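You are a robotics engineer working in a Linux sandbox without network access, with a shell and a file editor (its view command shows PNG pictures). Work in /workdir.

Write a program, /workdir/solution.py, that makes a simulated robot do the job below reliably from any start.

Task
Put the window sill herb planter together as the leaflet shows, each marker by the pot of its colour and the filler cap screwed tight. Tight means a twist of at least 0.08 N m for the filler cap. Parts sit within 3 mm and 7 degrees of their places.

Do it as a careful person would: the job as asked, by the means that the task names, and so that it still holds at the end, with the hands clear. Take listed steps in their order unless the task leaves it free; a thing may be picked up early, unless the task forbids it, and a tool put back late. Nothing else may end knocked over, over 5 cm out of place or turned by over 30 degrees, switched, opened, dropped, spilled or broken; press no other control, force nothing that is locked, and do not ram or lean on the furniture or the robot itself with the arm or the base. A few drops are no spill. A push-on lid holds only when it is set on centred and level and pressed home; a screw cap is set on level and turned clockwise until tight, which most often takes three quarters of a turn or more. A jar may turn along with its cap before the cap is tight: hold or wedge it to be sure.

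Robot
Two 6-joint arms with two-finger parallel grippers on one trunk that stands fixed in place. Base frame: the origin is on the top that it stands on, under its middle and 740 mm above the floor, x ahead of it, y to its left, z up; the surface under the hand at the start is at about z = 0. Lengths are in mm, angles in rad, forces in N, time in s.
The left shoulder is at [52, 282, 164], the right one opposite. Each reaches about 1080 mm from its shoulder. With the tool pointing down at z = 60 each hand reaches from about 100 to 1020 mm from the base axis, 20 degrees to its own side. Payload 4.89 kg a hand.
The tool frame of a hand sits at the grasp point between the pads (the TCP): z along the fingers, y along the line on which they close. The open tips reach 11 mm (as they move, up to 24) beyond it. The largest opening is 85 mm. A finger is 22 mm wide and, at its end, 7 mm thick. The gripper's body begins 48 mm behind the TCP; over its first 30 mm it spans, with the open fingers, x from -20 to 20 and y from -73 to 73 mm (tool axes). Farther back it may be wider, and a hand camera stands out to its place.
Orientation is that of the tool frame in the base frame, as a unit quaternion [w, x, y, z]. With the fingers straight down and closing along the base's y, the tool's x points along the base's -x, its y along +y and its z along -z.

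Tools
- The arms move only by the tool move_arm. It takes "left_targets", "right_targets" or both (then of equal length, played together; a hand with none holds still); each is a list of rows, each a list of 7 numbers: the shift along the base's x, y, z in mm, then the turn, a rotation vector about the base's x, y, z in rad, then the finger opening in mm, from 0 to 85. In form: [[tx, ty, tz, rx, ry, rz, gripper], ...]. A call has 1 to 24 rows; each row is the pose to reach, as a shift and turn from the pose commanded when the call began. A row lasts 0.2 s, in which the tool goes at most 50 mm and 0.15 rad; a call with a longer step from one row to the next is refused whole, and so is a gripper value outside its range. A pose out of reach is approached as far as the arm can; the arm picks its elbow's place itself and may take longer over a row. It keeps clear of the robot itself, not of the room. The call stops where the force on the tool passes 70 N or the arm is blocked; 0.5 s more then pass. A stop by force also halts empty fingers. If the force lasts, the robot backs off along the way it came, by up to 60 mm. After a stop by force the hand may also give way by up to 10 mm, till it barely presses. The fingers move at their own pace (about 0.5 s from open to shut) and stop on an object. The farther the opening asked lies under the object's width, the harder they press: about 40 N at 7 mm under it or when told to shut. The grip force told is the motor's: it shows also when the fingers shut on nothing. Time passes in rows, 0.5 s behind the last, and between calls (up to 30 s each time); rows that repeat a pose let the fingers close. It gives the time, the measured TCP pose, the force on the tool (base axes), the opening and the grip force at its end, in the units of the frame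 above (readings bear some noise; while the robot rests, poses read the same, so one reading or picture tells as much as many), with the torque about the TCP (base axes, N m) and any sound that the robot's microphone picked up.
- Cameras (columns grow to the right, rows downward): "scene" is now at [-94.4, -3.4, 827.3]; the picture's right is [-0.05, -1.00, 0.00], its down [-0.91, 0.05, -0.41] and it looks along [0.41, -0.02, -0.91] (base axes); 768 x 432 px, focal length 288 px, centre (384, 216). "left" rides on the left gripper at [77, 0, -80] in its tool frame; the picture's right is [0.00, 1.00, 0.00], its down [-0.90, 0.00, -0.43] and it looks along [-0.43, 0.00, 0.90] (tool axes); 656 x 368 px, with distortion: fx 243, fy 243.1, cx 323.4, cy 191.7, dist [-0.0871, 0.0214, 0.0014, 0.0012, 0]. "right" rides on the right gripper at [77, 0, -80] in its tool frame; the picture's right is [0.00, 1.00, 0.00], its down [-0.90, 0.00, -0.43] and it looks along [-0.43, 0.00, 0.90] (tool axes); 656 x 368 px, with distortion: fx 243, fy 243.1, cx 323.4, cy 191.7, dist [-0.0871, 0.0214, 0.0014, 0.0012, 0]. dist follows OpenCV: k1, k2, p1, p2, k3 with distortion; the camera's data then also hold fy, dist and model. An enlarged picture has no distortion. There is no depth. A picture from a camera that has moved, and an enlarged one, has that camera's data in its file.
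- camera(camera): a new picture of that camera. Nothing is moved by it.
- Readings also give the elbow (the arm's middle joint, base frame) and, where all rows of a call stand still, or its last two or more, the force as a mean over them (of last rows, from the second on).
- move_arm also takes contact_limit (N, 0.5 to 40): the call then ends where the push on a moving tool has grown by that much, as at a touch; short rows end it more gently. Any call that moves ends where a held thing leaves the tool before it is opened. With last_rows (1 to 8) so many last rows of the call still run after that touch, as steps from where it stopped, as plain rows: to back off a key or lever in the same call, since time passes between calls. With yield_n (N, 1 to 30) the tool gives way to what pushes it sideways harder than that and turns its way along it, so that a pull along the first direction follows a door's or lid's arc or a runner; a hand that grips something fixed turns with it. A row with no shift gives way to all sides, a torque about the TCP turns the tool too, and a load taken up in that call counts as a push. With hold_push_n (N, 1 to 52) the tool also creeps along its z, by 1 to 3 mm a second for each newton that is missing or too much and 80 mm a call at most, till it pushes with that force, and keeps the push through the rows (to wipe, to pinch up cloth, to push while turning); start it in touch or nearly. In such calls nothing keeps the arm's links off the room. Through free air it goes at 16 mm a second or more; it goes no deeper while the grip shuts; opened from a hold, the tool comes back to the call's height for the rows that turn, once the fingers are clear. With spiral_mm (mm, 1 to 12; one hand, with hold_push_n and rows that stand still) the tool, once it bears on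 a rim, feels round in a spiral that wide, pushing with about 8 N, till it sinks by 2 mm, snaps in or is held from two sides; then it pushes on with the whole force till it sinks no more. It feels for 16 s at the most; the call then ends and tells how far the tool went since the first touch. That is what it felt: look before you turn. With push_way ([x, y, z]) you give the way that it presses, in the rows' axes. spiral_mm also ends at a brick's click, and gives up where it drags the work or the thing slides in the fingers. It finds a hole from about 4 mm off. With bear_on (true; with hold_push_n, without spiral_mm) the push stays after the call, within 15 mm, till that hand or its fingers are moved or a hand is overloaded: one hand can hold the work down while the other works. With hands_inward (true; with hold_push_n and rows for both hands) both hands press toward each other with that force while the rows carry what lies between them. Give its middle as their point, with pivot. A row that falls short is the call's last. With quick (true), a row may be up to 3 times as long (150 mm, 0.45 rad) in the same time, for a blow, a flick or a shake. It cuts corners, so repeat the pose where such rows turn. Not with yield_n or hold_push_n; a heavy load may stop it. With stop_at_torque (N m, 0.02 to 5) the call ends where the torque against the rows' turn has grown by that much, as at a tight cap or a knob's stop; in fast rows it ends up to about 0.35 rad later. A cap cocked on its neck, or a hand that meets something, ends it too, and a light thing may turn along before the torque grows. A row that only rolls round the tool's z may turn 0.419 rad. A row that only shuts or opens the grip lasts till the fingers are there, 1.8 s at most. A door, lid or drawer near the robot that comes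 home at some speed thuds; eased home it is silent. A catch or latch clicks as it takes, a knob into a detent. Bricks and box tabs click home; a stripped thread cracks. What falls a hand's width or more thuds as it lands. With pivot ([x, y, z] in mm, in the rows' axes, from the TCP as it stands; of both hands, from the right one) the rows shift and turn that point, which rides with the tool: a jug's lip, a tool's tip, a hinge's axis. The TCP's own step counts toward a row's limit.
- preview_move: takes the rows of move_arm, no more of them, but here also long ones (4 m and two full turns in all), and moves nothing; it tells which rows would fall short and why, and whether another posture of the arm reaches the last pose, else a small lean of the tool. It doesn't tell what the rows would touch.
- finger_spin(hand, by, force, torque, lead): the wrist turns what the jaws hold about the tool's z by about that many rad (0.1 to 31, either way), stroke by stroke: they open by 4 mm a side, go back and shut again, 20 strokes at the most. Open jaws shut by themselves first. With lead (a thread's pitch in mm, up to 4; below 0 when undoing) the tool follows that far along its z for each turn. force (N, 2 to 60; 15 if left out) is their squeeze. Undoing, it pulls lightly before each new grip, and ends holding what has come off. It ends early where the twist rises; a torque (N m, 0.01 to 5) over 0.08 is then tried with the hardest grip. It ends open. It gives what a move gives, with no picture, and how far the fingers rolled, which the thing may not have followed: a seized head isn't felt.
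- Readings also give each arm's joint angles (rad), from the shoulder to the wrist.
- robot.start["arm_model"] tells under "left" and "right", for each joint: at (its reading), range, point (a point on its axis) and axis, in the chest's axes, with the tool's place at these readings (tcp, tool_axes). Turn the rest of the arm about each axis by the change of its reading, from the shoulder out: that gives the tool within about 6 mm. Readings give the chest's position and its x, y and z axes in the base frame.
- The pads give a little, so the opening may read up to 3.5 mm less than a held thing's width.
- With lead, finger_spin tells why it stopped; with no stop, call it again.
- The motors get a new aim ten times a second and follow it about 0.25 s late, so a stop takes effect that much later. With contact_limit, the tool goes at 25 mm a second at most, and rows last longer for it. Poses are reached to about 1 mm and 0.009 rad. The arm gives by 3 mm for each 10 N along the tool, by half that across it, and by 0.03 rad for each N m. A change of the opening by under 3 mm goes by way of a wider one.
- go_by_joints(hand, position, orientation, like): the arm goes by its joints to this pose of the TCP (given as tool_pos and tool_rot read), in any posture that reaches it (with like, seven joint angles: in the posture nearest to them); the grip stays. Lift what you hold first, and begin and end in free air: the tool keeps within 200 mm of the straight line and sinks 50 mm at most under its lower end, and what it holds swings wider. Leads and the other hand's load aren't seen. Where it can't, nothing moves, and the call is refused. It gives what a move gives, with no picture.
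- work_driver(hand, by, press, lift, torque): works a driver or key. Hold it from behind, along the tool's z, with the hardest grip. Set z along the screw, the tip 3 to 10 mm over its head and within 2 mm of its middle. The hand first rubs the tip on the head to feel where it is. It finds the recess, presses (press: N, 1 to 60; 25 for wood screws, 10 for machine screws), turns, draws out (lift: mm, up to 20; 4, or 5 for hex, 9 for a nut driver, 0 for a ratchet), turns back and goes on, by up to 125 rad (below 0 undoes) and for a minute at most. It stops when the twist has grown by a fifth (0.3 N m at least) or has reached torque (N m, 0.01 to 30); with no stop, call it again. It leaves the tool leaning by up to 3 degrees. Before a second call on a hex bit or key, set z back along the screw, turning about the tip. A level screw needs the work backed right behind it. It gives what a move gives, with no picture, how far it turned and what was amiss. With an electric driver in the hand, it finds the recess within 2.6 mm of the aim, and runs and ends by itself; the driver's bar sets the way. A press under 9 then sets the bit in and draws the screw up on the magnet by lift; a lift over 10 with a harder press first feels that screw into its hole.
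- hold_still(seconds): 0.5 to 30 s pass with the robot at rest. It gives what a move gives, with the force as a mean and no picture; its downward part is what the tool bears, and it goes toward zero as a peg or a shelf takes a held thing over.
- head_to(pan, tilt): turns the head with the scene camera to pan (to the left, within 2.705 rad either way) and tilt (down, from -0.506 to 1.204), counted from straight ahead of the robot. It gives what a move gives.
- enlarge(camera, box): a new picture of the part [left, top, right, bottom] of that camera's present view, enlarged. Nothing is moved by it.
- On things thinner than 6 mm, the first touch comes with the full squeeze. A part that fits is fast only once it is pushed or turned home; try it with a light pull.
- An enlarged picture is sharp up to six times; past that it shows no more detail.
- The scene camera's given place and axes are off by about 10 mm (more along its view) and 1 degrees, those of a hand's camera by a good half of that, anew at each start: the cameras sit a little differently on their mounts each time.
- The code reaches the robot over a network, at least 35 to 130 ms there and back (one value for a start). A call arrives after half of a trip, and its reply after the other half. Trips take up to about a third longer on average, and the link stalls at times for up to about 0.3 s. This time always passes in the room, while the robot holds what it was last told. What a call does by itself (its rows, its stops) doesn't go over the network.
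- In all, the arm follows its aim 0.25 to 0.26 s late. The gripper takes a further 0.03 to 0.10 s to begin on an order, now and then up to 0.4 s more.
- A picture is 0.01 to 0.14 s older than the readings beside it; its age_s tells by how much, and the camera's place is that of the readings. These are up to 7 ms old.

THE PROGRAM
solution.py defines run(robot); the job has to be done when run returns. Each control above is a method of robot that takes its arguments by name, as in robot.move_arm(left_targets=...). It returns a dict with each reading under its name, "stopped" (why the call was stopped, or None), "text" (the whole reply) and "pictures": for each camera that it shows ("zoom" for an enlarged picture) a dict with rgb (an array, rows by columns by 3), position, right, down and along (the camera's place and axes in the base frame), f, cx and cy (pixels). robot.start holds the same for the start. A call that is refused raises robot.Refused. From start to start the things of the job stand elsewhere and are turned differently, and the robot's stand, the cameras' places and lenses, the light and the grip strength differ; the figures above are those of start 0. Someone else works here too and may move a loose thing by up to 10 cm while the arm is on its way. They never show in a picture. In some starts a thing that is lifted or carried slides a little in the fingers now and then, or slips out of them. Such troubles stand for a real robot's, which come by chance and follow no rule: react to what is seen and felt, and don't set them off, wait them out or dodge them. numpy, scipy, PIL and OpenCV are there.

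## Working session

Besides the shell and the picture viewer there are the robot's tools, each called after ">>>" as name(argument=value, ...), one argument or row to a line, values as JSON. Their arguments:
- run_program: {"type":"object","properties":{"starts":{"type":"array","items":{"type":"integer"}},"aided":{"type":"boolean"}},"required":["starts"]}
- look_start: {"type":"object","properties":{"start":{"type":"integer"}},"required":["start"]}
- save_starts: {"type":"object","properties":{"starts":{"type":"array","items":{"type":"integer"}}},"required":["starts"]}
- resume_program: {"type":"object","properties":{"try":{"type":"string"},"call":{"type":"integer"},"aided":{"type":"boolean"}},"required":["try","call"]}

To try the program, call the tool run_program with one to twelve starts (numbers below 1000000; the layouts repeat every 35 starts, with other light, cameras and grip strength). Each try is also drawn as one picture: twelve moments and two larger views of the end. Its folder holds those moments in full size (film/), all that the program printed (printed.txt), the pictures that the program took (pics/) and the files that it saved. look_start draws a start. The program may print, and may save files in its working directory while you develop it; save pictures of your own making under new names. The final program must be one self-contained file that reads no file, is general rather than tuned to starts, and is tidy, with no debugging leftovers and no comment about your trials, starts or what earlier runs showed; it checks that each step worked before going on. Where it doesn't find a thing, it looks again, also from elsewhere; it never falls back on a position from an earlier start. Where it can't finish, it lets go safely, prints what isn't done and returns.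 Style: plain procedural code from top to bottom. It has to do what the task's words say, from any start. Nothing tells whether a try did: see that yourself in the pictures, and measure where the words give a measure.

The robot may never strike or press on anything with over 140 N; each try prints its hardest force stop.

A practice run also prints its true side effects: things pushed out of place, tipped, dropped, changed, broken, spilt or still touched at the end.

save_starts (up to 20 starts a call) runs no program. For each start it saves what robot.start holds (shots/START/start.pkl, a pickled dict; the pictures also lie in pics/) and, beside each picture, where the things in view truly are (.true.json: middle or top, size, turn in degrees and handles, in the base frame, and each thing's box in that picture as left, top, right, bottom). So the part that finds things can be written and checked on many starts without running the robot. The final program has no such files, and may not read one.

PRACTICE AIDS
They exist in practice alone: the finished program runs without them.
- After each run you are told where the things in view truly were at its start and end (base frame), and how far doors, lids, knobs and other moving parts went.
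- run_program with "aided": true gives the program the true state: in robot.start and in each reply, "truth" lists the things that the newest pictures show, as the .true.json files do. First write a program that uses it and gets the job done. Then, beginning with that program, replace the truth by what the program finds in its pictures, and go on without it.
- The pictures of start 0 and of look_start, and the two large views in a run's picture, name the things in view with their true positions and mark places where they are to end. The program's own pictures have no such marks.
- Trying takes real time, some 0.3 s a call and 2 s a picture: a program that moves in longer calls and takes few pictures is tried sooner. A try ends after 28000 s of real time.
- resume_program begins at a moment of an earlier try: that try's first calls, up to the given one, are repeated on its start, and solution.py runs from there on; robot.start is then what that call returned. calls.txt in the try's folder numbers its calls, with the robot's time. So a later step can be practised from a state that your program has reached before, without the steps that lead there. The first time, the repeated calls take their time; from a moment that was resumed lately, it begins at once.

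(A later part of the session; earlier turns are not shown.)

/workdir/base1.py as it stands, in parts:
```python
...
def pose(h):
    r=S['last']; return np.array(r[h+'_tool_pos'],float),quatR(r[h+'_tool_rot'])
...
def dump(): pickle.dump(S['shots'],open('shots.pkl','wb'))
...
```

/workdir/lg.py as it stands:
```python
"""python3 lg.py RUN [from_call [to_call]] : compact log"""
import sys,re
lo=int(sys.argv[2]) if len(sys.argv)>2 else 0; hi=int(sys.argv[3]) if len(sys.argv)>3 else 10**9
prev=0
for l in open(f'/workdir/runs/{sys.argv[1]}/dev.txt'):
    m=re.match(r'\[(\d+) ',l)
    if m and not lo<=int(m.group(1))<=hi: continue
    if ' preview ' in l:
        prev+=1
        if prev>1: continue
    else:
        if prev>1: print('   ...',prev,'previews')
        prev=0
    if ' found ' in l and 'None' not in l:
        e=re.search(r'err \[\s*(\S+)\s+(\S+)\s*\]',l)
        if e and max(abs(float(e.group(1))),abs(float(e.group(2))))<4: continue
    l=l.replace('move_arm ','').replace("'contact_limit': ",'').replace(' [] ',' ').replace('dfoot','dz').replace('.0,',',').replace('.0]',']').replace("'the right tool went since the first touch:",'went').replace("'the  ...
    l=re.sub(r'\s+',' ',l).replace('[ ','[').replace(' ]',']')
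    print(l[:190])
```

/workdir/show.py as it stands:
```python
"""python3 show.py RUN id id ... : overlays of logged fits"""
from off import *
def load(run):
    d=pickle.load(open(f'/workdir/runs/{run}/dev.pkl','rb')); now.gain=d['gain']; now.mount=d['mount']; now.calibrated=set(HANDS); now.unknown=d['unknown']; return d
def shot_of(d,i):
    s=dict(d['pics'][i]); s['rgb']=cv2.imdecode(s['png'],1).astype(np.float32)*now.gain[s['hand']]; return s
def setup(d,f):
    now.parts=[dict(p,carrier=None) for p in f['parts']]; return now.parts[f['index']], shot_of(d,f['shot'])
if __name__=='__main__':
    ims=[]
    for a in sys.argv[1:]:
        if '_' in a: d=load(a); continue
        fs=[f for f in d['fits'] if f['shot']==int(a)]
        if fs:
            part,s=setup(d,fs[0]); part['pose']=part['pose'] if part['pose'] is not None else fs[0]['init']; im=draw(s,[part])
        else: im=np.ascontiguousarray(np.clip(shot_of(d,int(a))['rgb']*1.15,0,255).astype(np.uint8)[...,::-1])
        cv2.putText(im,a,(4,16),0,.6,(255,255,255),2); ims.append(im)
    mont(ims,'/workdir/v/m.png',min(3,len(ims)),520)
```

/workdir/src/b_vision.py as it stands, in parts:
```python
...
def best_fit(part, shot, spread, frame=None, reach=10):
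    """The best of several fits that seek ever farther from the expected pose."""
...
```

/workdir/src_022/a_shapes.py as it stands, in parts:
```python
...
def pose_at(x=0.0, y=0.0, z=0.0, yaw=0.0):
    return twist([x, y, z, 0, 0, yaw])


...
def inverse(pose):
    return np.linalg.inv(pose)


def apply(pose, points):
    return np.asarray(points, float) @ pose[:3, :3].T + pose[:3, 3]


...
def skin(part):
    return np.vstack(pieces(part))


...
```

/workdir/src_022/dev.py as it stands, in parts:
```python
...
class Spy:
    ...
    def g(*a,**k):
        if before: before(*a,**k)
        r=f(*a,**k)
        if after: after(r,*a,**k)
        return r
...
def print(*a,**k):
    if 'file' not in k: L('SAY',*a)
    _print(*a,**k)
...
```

View /workdir/v/m.png

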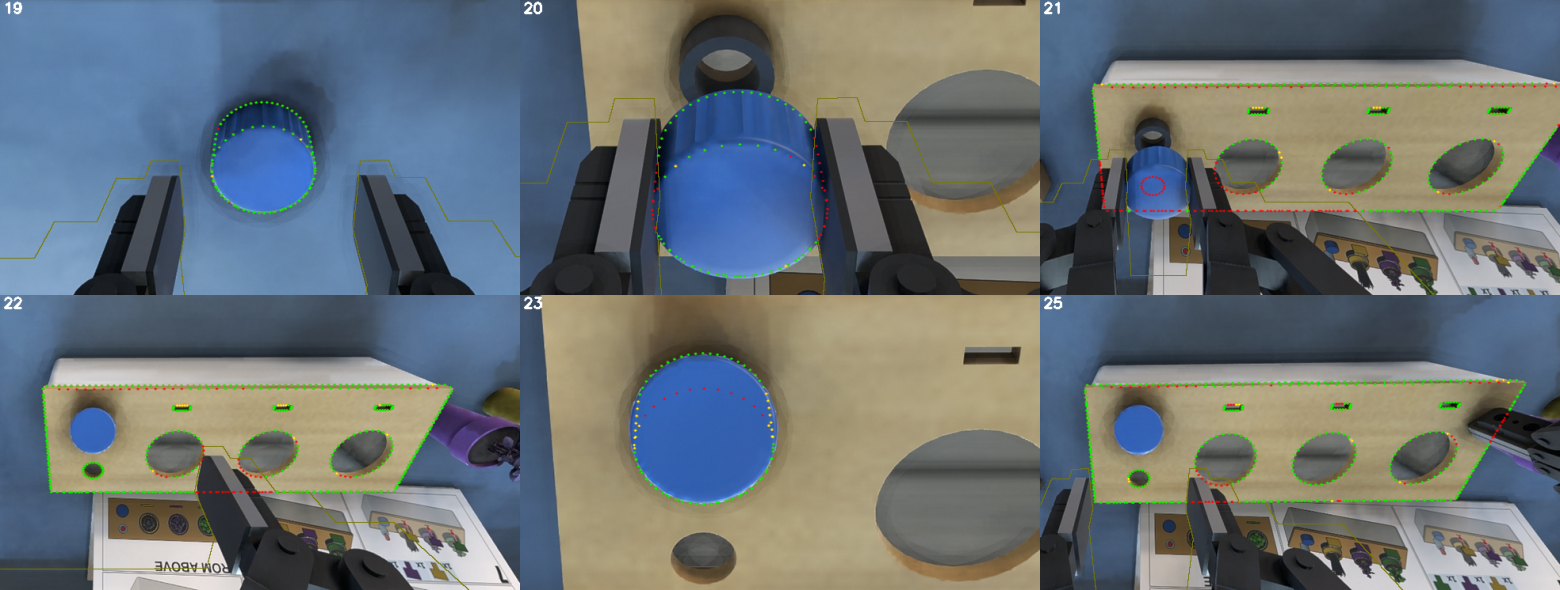

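```bash
cd /workdir && grep -h "hold cap" runs/02[0-4]*/dev.txt runs/018*/dev.txt | sed 's/  */ /g' | cut -c1-130 | awk '{$1="";$2="";print}' | sed 's/true.*//' | head -50; python3 lg.py 024_start45 58 125
```

```text
  hold cap [0.79] w 30.7 moved [-0. -0.5 0.4] err [-0.4 -0.9] dfoot -0.4 tilt 1.5/0 
  hold cap [0.76] w 32.0 moved [-0.7 -0.5 2.5] err [-0.3 -0.1] dfoot 2.2 tilt 0.2/0 
  hold cap [0.85] w 31.5 moved [ 0.6 0.1 -1.4] err [0.7 1.1] dfoot -2.2 tilt 2.1/1 
  hold cap [0.89] w 31.8 moved [-0.4 0.7 -0.1] err [0.5 0.9] dfoot -0.5 tilt 1.8/0 
  hold cap [0.74] w 32.2 moved [-0.3 -0.8 3.3] err [-0.6 -0.1] dfoot 3.2 tilt 1.1/0 
  hold cap [0.91] w 31.9 moved [-0.2 -0.2 0.5] err [-0.5 -0.8] dfoot -0.4 tilt 1.4/0 
  hold cap [0.71] w 30.6 moved [-0.3 -0.5 0.4] err [-0.2 -0.7] dfoot 0.7 tilt 1.6/1 
  hold cap [0.88] w 31.1 moved [-0.2 -0.6 -0.5] err [ 0.6 -1. ] dfoot -1.1 tilt 1.5/1 
  hold cap [0.83] w 31.8 moved [ 0.6 0. -1. ] err [0.7 0.6] dfoot -0.6 tilt 1.1/0 
  hold cap [0.93] w 31.5 moved [-0.3 -0.3 0.5] err [ 0.3 -0.1] dfoot 0.2 tilt 2.0/1 
  hold cap [0.85] w 31.0 moved [-0.1 -0.5 0.3] err [-0.9 0.3] dfoot 0.3 tilt 0.3/0 
  hold cap [0.94] w 31.9 moved [-0.2 -0.3 1.2] err [-1.2 -0.4] dfoot 0.5 tilt 1.6/1 
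  hold cap [0.88] w 31.8 moved [-0.5 0. -1.8] err [ 1.3 -0.6] dfoot -2.0 tilt 2.1/0 
  hold cap [0.9, 0.94] w 30.2 moved [2.3 0.6 0.7] err [3.2 1.1] dfoot -3.9 tilt 2.3/0 
  hold cap [0.83] w 30.7 moved [-0.2 0.4 0.6] err [-0.8 0.5] dfoot 0.2 tilt 1.2/0 
  hold cap [0.95] w 30.6 moved [-0.2 -0.9 1.2] err [-0.7 -0.3] dfoot 0.9 tilt 1.6/0 
  hold cap [0.83] w 30.6 moved [-0.2 -0.2 0.4] err [ 0.6 -0. ] dfoot 0.4 tilt 1.0/1 
  hold cap [0.96] w 31.5 moved [-0.3 0.3 0.1] err [0.1 0.4] dfoot 0.0 tilt 1.6/1 
  hold cap [0.89] w 31.8 moved [-0.4 0.4 0.1] err [-0.4 0.7] dfoot -0.7 tilt 1.9/0 
  hold cap [0.86] w 32.0 moved [-0.5 -0.3 0.2] err [ 0.6 -0.1] dfoot -0.4 tilt 2.7/0 
  hold cap [0.82, 0.82] w 30.2 moved [ 2. -0.2 0.3] err [1.6 0. ] dfoot -4.2 tilt 0.9/1 
  hold cap [0.8] w 31.1 moved [-0.4 0.2 -2. ] err [0.1 0.3] dfoot -2.3 tilt 0.2/0 
  hold cap [0.69, 0.72, 0.61, 0.2, 0.23, 0.71, 0.71, 0.61, 0.69] w 31.6 moved [-0.3 -0.6 -0. ] err [-0.5 -0.4] dfoot 0.2 t
  hold cap [0.86] w 31.7 moved [-0.4 -0.2 -0.4] err [ 0.7 -0.7] dfoot -1.1 tilt 2.0/0 
  hold cap [0.96] w 31.3 moved [-0.3 0.6 0.3] err [-1.2 0.2] dfoot -0.3 tilt 2.1/0 
  hold cap [0.86] w 32.0 moved [0.3 0.1 1. ] err [1. 0.1] dfoot 0.5 tilt 1.9/0 
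  hold cap [0.84] w 31.4 moved [-0.1 0.2 0.6] err [-0.1 -0.2] dfoot 0.4 tilt 0.4/0 
  hold cap [0.93] w 31.1 moved [-0.3 -0.5 0.2] err [ 0.6 -0.9] dfoot -0.2 tilt 1.5/0 
  hold cap [0.89] w 30.5 moved [ 0.1 -0.7 1.3] err [-0.3 -1.1] dfoot 1.0 tilt 1.1/0 
  hold cap [0.78] w 31.1 moved [-0.6 -0.5 -0.1] err [-0.9 -0.1] dfoot -0.3 tilt 2.0/0 
  hold cap [0.77] w 31.4 moved [-0.3 0. -0.4] err [0.3 0.1] dfoot 0.1 tilt 0.9/0 
  hold cap [0.93] w 31.7 moved [-0.3 -0.1 0.7] err [ 0.2 -0.2] dfoot -0.2 tilt 2.2/0 
  hold cap [0.94] w 31.7 moved [-0.2 -0.1 0.4] err [-0. -0.6] dfoot 0.1 tilt 1.4/0 
  hold cap [0.79] w 31.5 moved [-0.5 -0.4 3.6] err [-0.5 -0.3] dfoot 3.1 tilt 2.8/0 
  hold cap [0.84] w 31.5 moved [ 0.4 -0.3 -1.4] err [-0.3 -0.3] dfoot 2.9 tilt 1.3/3 
  hold cap [0.89] w 31.4 moved [-0.3 0.8 0.5] err [-0.2 0.7] dfoot 0.6 tilt 0.8/0 
[58 96s] look r lid OK [0.99] moved [-0.5 0.4 0.9] err [0.3 0.2] dz 0.4 dyaw -0.0 tilt 0.2/0 true [385, -34, 72] # 17 
[58 96s] INSTALL cap 
[58 96s] plan cap [236.6 -322.7 0.] right (0, 0, 10) yaw 29 lean 0.26 
[60 99s] look r cap OK [0.9] moved [0.6 -0.3 0.] err [1.2 -0.] dz -0.0 tilt 0.0/0 true [236, -323, 8] # 18 
[62 100s] look r cap OK [0.92] moved [0.4 0.1 0.] err [1.6 0.] dz -0.0 tilt 0.0/0 true [236, -323, 8] # 19 
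[64 101s] r {5} [241.7 -320.6 28.1] w 48.4 F [0.2, -0.1, 0.6] 
[66 105s] gripped 30.2 39.6 
[68 108s] hold cap [0.82, 0.82] w 30.2 moved [2. -0.2 0.3] err [1.6 0.] dz -4.2 tilt 0.9/1 true [377, -146, 129] # 20 
[69 108s] look r lid OK [0.66] moved [0.4 0.1 -0.] err [0.7 0.2] dz -0.0 dyaw -0.2 tilt 0.0/0 true [385, -34, 72] # 21 
[69 108s] goal [375.9 -147.1 105.8] yaw 3 
[72 110s] r {4} [373.9 -148.5 113.8] w 30.2 F [-0.2, 0.1, 0.1] 
[75 113s] r {4} [377.4 -145.5 108.] w 30.2 F [0.2, 0.5, 1.1] TOUCH 
[76 114s] r {7} [376.9 -145.4 108.] w 30.2 F [-0.3, -0.1, 0.1] TOUCH 
[80 120s] look r lid OK [0.79] moved [0.1 0. -0.] err [0.8 0.3] dz -0.0 dyaw -0.1 tilt 0.0/0 true [385, -34, 72] # 22 
[81 120s] look r cap OK [0.52] moved [-0.3 2.3 1.6] err [0.2 -1.2] dz 9.4 tilt 0.4/27 true [373, -144, 87] # 23 
[81 120s] SCREW 
[84 126s] look l lid OK [0.88] moved [-0.9 -1.1 -0.] err [-0.1 -0.9] dz -0.0 dyaw -0.2 tilt 0.0/0 true [385, -34, 72] # 24 
[87 128s] l {3} [357.3 100.3 95.8] w 0.0 F [0.2, -0.1, 0.3] TOUCH 
[88 130s] l {'hold_push_n': 12, 'bear_on': True} [357.5 100.3 95.8] w 0.0 F [-2.7, 1.4, 11.5] 
[90 134s] look r lid OK [0.73] moved [1.7 1. 0.] err [1.6 0.2] dz -0.0 dyaw -0.3 tilt 0.0/0 true [385, -34, 71] # 25 
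[94 136s] r {5} [373.5 -147.9 104.5] w 45.9 F [0, 0.3, -1.6] 
[95 138s] finger_spin r {'hand': 'right', 'by': 9, 'force': 20, 'torque': 0.15, 'lead': 3} [370.5 -148.3 122.1] w 0.2 F [0.7, 0.2, 0.1] ['fingers rolled: 2.269', 'strokes: 2', 'stopped: the 
[101 166s] look r lid OK [0.75] moved [-0.2 -0.4 0.] err [1.4 1.8] dz -0.0 dyaw -0.0 tilt 0.0/0 true [385, -36, 72] # 26 
[102 166s] look r cap OK [0.99] moved [0.1 -1.6 5.6] err [1.5 0.3] dz -0.5 tilt 0.3/0 true [373, -150, 86] # 27 
[104 168s] look r lid OK [0.91] moved [0. -1. -0.] err [1.4 0.7] dz -0.0 dyaw -0.0 tilt 0.0/0 true [385, -36, 72] # 28 
[105 168s] look r cap OK [0.99] moved [0.1 -0.1 5.6] err [1.5 0.8] dz -0.5 tilt 0.5/0 true [373, -150, 86] # 29 
[107 171s] look r lid OK [0.79] moved [-0.1 -0.8 -0.] err [1.3 -0.1] dz -0.0 dyaw -0.0 tilt 0.0/0 true [385, -36, 72] # 30 
[108 171s] look r cap OK [1] moved [-0.2 -0.4 5.7] err [1.1 -0.3] dz -0.4 tilt 0.2/0 true [373, -150, 86] # 31 
[108 171s] SAY cap: the cap did not come tight 
[108 171s] SCREW 
[111 177s] look l lid OK [0.85] moved [-1.4 -0.6 -0.] err [-0. -0.7] dz -0.0 dyaw -0.1 tilt 0.0/0 true [385, -36, 72] # 32 
[114 179s] l {3} [355.6 98. 95.9] w 0.0 F [0.5, -0.1, 0.7] TOUCH 
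[115 181s] l {'hold_push_n': 12, 'bear_on': True} [355.6 98. 95.8] w 0.0 F [-1.6, 1.3, 10.9] 
[117 184s] look r lid OK [0.73] moved [1.6 1.3 0.] err [1.5 0.6] dz -0.0 dyaw -0.1 tilt 0.0/0 true [385, -36, 71] # 33 
[120 186s] r {5} [374.4 -151.2 104.3] w 46.1 F [-0.9, -0.2, 0.2] 
[123 190s] finger_spin r {'hand': 'right', 'by': 9, 'force': 20, 'torque': 0.15, 'lead': 3} [372.9 -150.2 99.5] w 47.9 F [0.3, 0.1, 0.3] ['fingers rolled: 9.006', 'strokes: 5'] 
[124 228s] finger_spin r {'hand': 'right', 'by': 9, 'force': 20, 'torque': 0.15, 'lead': 3} [372.8 -150.1 98.5] w 47.9 F [-0.2, -1, 0] ['fingers rolled: 3.299', 'strokes: 4', 'stopped: the t
```

```bash
cd /workdir && grep -n "finger_spin" runs/024_start45/dev.txt | head -1 | cut -c150-520; cat > t29.py <<'E'
from show import *
import glob
NAME = {'trough':'planter trough','lid':'planter lid','holder':'parts holder','cap':'filler cap','tube':'gauge tube','stick':'float stick','cup':'wick cup'}
def has_sides(part): return part["kind"] in ("lid", "trough", "holder") or "marker" in part["kind"]
def heading(pose): return np.arctan2(-pose[0, 1], pose[1, 1])
def terr(part,pose,truth):
    ts=[t for t in truth if t['name']==NAME.get(part['kind'],part['kind'])]
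    if not ts: return np.full(3,np.nan)
    pts=skin(dict(kind=part['kind'],pose=pose)); c=(pts.min(0)+pts.max(0))/2
    t=min(ts,key=lambda t:np.linalg.norm(np.array(t['centre'])-c))
    return np.r_[c[:2]-t['centre'][:2],pts[:,2].min()-t['foot_top_z'][0]]
if __name__=='__main__':
  R=[]
  for r in sorted(glob.glob('runs/02[0-4]_*')+glob.glob('runs/018_*')):
    run=r.split('/')[-1]
    try: d=load(run)
    except Exception: continue
    for f in d['fits']:
        if f['tag']!='hold' or f['kind']=='lid' or f.get('spot') is None: continue
        part,s=setup(d,f); part['pose']=f['init']
        pivot = pose_at(*apply(part["pose"], f["spot"]), heading(s['tool']))
        spread = [0.4, 0.3, 5, 0.01, 0.08, 0.01 * has_sides(part)]
        p1,q1=best_fit(part,s,spread,pivot,7)
        Rm=pivot[:3,:3]
        mv=lambda p:((p@inverse(f['init'])@pivot)[:3,3]-pivot[:3,3])@Rm
        R.append(dict(run=run,kind=f['kind'].split()[-1],id=f['shot'],e0=terr(part,f['init'],f['truth'])@Rm,e1=terr(part,p1,f['truth'])@Rm,e2=terr(part,f['pose'],f['truth'])@Rm,m1=mv(p1),m2=mv(f['pose']),q1=q1,w=s['opening'],lean=np.degrees(np.arccos(-s['tool'][2,2]))))
  pickle.dump(R,open('holds.pkl','wb'))
  for x in R:
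    if abs(x['e0']).max()>2.6 or x['m1'][2]>1.5 or abs(x['e2']).max()>2.6:
        print(x['run'][:3]+x['run'][9:],x['kind'],x['id'],'lean %.0f'%x['lean'],'slid',(-x['e0']).round(1),'free',x['m1'].round(1),'q%.2f'%x['q1'],'used',x['m2'].round(1))
  print(len(R))
E
time python3 t29.py
```

```text
ngers rolled: 2.269', 'strokes: 2', 'stopped: the grip shut on nothing'] 
01810 marker 97 lean 1 slid [-0.8  0.4 -3.4] free [ 0.1 -0.6 -4.1] q0.95 used [ 0.1 -0.6 -4.1]
01811 marker 77 lean 0 slid [ 0.3 -0.1 -6.2] free [ 0.1  0.2 -6.7] q0.91 used [ 0.1  0.2 -6.7]
01813 cup 47 lean 1 slid [-1.4  0.1  2.4] free [-0.5 -0.5  2.6] q0.83 used [-0.5 -0.5  2.6]
01814 cup 58 lean 15 slid [-4.   0.5  3.2] free [-0.7  1.2 -1. ] q0.57 used [-0.7  1.2 -1. ]
01815 cap 19 lean 34 slid [ 0.5 -0.1 -0.2] free [ 0.6 -0.7  3.2] q0.79 used [ 0.5 -0.7  3.6]
01815 cap 21 lean 32 slid [ 0.3  0.5 -4.6] free [ 0.2  0.1 -1.4] q0.82 used [ 0.2  0.1 -1.4]
02015 cap 19 lean 34 slid [ 0.1 -0.6  0.3] free [-0.  -0.9  2. ] q0.77 used [-0.  -0.9  2.5]
02017 marker 77 lean 1 slid [ 0.1 -0.2 -2.9] free [ 0.1  0.8 -3.2] q0.91 used [ 0.   0.7 -3.1]
02019 cap 19 lean 25 slid [ 0.6 -0.1 -0.2] free [ 0.4 -0.6  3. ] q0.74 used [ 0.3 -0.6  3.2]
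02040 pot 73 lean 15 slid [ 1.3 -0.5 -0.4] free [ 1.   1.  -3.9] q0.74 used [ 1.   1.  -3.9]
02216 pot 66 lean 1 slid [1.4 0.  0.2] free [-1.4 -1.3  0.6] q0.85 used [-1.4 -1.3  0.6]
0222 cup 62 lean 0 slid [-1.4  0.4  4.5] free [-0.3  0.9  5.2] q0.80 used [-0.3  0.9  5.1]
0230 stick 38 lean 1 slid [-4.   0.5 -0.2] free [0.1 0.3 0.9] q0.92 used [0.1 0.3 0.9]
0230 pot 81 lean 0 slid [-0.9 -0.  -3.8] free [-0.3 -0.5 -2.9] q0.85 used [-0.3 -0.5 -2.9]
0233 cap 20 lean 0 slid [-0.6 -0.6  4. ] free [-0.1  0.4  4. ] q0.90 used [2.7 0.6 0.7]
02442 cup 48 lean 15 slid [-3.  -0.2  2. ] free [-0.   0.3  0.5] q0.57 used [-3.   0.2  3.3]
02442 marker 90 lean 1 slid [-0.5  0.3 -3.1] free [ 0.   0.2 -3.4] q0.96 used [ 0.   0.2 -3.4]
02443 tube 30 lean 0 slid [-0.6 -0.6 -3.8] free [-0.3  0.4 -3.3] q0.88 used [-0.3  0.4 -3.3]
02443 pot 60 lean 0 slid [-0.3 -0.4 -4.2] free [ 0.7 -0.4 -4.2] q0.84 used [ 0.7 -0.4 -4.2]
02445 cap 20 lean 15 slid [ 0.4 -0.3  4.4] free [-0.6 -0.6  5.5] q0.81 used [ 2.  -0.3  0.3]
02446 pot 74 lean 0 slid [ -0.5  -0.4 -12.9] free [  0.2   0.2 -12.2] q0.84 used [  0.2   0.2 -12.2]
02450 stick 39 lean 1 slid [-0.3  0.4 -0.1] free [-0.  -0.6  2.3] q0.82 used [ 0.3 -0.6  0.1]
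360
real	0m26.393s
user	0m25.851s
sys	0m0.456s
```

```bash
cd /workdir && cat > t30.py <<'E'
import re,glob,collections,numpy as np
D=collections.defaultdict(list)
for f in sorted(glob.glob('runs/02[0-9]_*/dev.txt')+glob.glob('runs/018*/dev.txt')):
    L=open(f).read().split('\n'); cur=None; goal=None; gaps=[]
    for l in L:
        if 'INSTALL' in l or 'SCREW' in l or 'together' in l:
            if gaps: D[cur].append(gaps)
            cur=l.split()[-1]; goal=None; gaps=[]
        m=re.search(r' goal \[(.*?)\]',l)
        if m: goal=float(m.group(1).split()[2])
        m=re.search(r'move_arm \w (\{.*?\}) \[(.*?)\]',l)
        if m and goal is not None and ('TOUCH' in l or 'spiral' in l):
            gaps.append(('S' if 'spiral' in l else '')+'%.1f'%(float(m.group(2).split()[2])-goal))
for k in('lid','cap'):
    print(k,' | '.join(' '.join(g) for g in D[k]))
for k in D:
    if k not in('lid','cap'): print(k,np.percentile([float(g[-1].strip('S')) for g in D[k]],[0,5,50,95,100]),'spirals',sum(any('S' in x for x in g) for g in D[k]),'/',len(D[k]))
E
python3 t30.py; python3 lg.py 024_start41 42 54;  python3 lg.py 024_start43 140 160
```

```text
lid 6.1 0.3 | 5.7 -0.1 | -0.2 | 0.3 | 0.6 | 0.1 | -0.2 | 0.4 | 4.5 0.4 | 21.2 7.4 1.3 | 0.3 | 0.2 | 0.1 | 6.4 3.2 2.9 | -0.1 | 6.0 4.6 S0.8 | 5.1 2.4 -0.2 | 5.8 0.7 -22.1 | 0.0 | 6.9 6.7 S0.5 | 7.1 3.9 S0.1 | 0.7 | 0.2 | 0.4 | 0.1 | -0.1 | 0.1 | 7.5 3.7 S0.3 | -0.1 | 5.6 0.3 | 7.2 3.6 S0.4 | 6.7 1.2 | 0.2 | 0.2 | 0.7 | 5.9 3.2 0.4 | 0.7 | 6.6 6.2 S-0.2 | 0.1
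cap 1.6 | 0.1 | 5.0 4.2 S-0.9 | 0.9 | 0.7 | 10.3 2.8 2.8 | 0.5 | 0.4 | 2.0 2.0 | -1.3 | 0.2 | 3.6 3.6 S2.8 2.8 | 0.7 | 6.0 0.3 | -0.1 | 5.1 -0.6 | 1.8 -0.8 | 0.2 | 6.6 1.0 | -1.5 | 2.8 2.8 | 6.5 6.3 S0.9 | 7.2 7.2 S1.5 | 0.5 | 0.2 | 5.9 -0.5 | 0.4 | 2.2 2.2 | -1.9 | 6.2 5.8 S0.0 | -0.5 | 5.8 5.7 S0.1 | 1.5 | 0.7 | 6.2 0.4
tube [-1.3   -0.545  0.1    1.     1.3  ] spirals 5 / 32
stick [-1.7  -1.21  0.    0.81  1.  ] spirals 2 / 30
cup [ 3.6   4.02  6.    8.6  11.6 ] spirals 0 / 89
pot [-1.4    0.6    4.2    6.025 10.2  ] spirals 0 / 86
marker [-2.7 -1.  -0.1  0.9  1.7] spirals 18 / 84
[43 85s] hold lid [0.91] w 30.4 moved [-0.1 -0.2 0.5] err [-0.3 0.5] dz 1.5 dyaw 0.5 tilt 0.1/0 true [432, 47, 194] # 15 
[44 85s] look l trough OK [1] moved [-2.5 0.4 0.] err [-1.1 -0.8] dz -0.0 dyaw -179.8 tilt 0.0/0 true [404, 47, 33] # 16 
[44 85s] goal [413.1 37.7 83.6] yaw -1 
[46 87s] l {4} [413.1 37.8 93.7] w 30.4 F [-0.5, -0.3, -1] 
[47 88s] l {4} [413.1 37.5 91.1] w 30.4 F [-0.1, 0.1, -1.3] TOUCH 
[48 90s] l {9} [413.7 38.2 87.3] w 30.4 F [-1.1, 1.5, -0.8] TOUCH 
[49 91s] l {spiral} [407.7 45.3 83.9] w 30.4 F [-1.3, -6.6, 4.9] [went [-5.5, 7.8, -0.6]'] 
[53 105s] look l lid OK [1] moved [0.1 0.3 0.7] err [-0.2 0.2] dz -0.0 dyaw 0.8 tilt 0.3/0 true [398, 54, 72] # 17 
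[53 105s] INSTALL cap 
[54 109s] plan cap [160.5 -200.7 0.] right (0, 0, 10) yaw 395 lean 0.26 
[142 259s] r {4} [416.6 -126.5 125.9] w 12.6 F [-0.2, 0.7, 0.7] TOUCH 
[146 268s] look r lid OK [0.89] moved [0.2 -0.1 0.] err [-0.4 0.7] dz -0.0 dyaw -0.3 tilt 0.0/0 true [389, -14, 72] # 38 
[147 268s] look r stick OK [0.93] moved [0.6 0.1 -1.] err [-0.1 0.6] dz -1.0 tilt 0.5/0 true [416, -127, 72] # 39 
[147 268s] INSTALL cup 
[148 272s] plan cup [148. 306.2 -0.] left (0, 0, 52) yaw -22 lean 0.6 
[149 272s] l {} [150.4 303.2 222.2] w 67.7 F [-0.6, -0.2, 0.8] ['stops so far: 1', "stopped in row 11 (left hand): the arm was blocked (arm near the robot's body); the commanded pose is now 
[149 276s] SAY cup: the left hand was stopped: stopped in row 11 (left hand): the arm was blocked (arm near the robot's body); the commanded pose is now the measured one 
[149 276s] INSTALL cup 
[149 276s] preview l [1.8 1.3 -163.7 -0. -0. 0. 68.] left hand would fall short: row 1, 2, 3, 4, 5 (row 1: the arm would meet the robot's body; short by 10.0 mm and 0.0 rad; another posture 
   ... 3 previews
[149 276s] plan cup [148. 306.2 -0.] left (0, 0, 52) yaw -37 lean 0.6 
[150 276s] l {} [151.4 305.7 185.] w 67.7 F [-0.9, 0.1, 0.6] ["left hand out of reach, approached as far as the arm can: row 2 (row 2: the arm would meet the robot's body; short by 28.0 mm a
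[150 278s] SAY cup: the left hand fell short of its way 
[150 278s] INSTALL cup 
[150 278s] preview l [0.8 -1.2 -126.5 -0. 0. 0.1 68.] left hand would fall short: row 1, 2, 3, 4, 5 (row 1: the arm would meet the robot's body; short by 15.0 mm and 0.07 rad; another postur
   ... 3 previews
[150 278s] plan cup [148. 306.2 -0.] left (0, 0, 52) yaw -37 lean 0.6 
[151 278s] l {} [151.2 303.4 133.5] w 67.7 F [-0.7, -0.4, 0.6] ['stops so far: 1'] 
[152 280s] look l cup OK [0.76] moved [0.9 -0.1 -0.] err [-0.1 0.1] dz -0.0 tilt 0.0/0 true [149, 306, 30] # 40 
[153 280s] l {} [154.6 300.7 94.2] w 67.7 F [-0.2, -0.2, -0.7] ['stops so far: 1'] 
[154 281s] l {} [151.5 302.7 94.7] w 67.7 F [-0.6, 0.3, -0.8] ['stops so far: 1'] 
[155 282s] look l cup OK [0.75] moved [0. 0.1 -0.] err [-0.1 0.2] dz -0.0 tilt 0.0/0 true [149, 306, 30] # 41 
[156 282s] l {} [152.3 304.7 94.9] w 67.7 F [0, 0.2, 0.2] ['stops so far: 1'] 
[157 283s] l {} [152.5 303.7 94.8] w 68.1 F [-0.5, 0.1, -0.8] ['stops so far: 1'] 
[158 284s] l {5} [152.5 303.9 57.5] w 67.6 F [-0.6, -0.8, 0.4] ['stops so far: 1'] 
[159 286s] l {} [152.6 303.9 57.7] w 51.5 F [0.6, 0.3, 0.6] ['stops so far: 1'] 
[160 287s] l {} [151.4 303.8 87.] w 51.5 F [-0.2, 0.1, -0.3] ['stops so far: 1'] 
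[160 289s] gripped 51.5 26.5 
```

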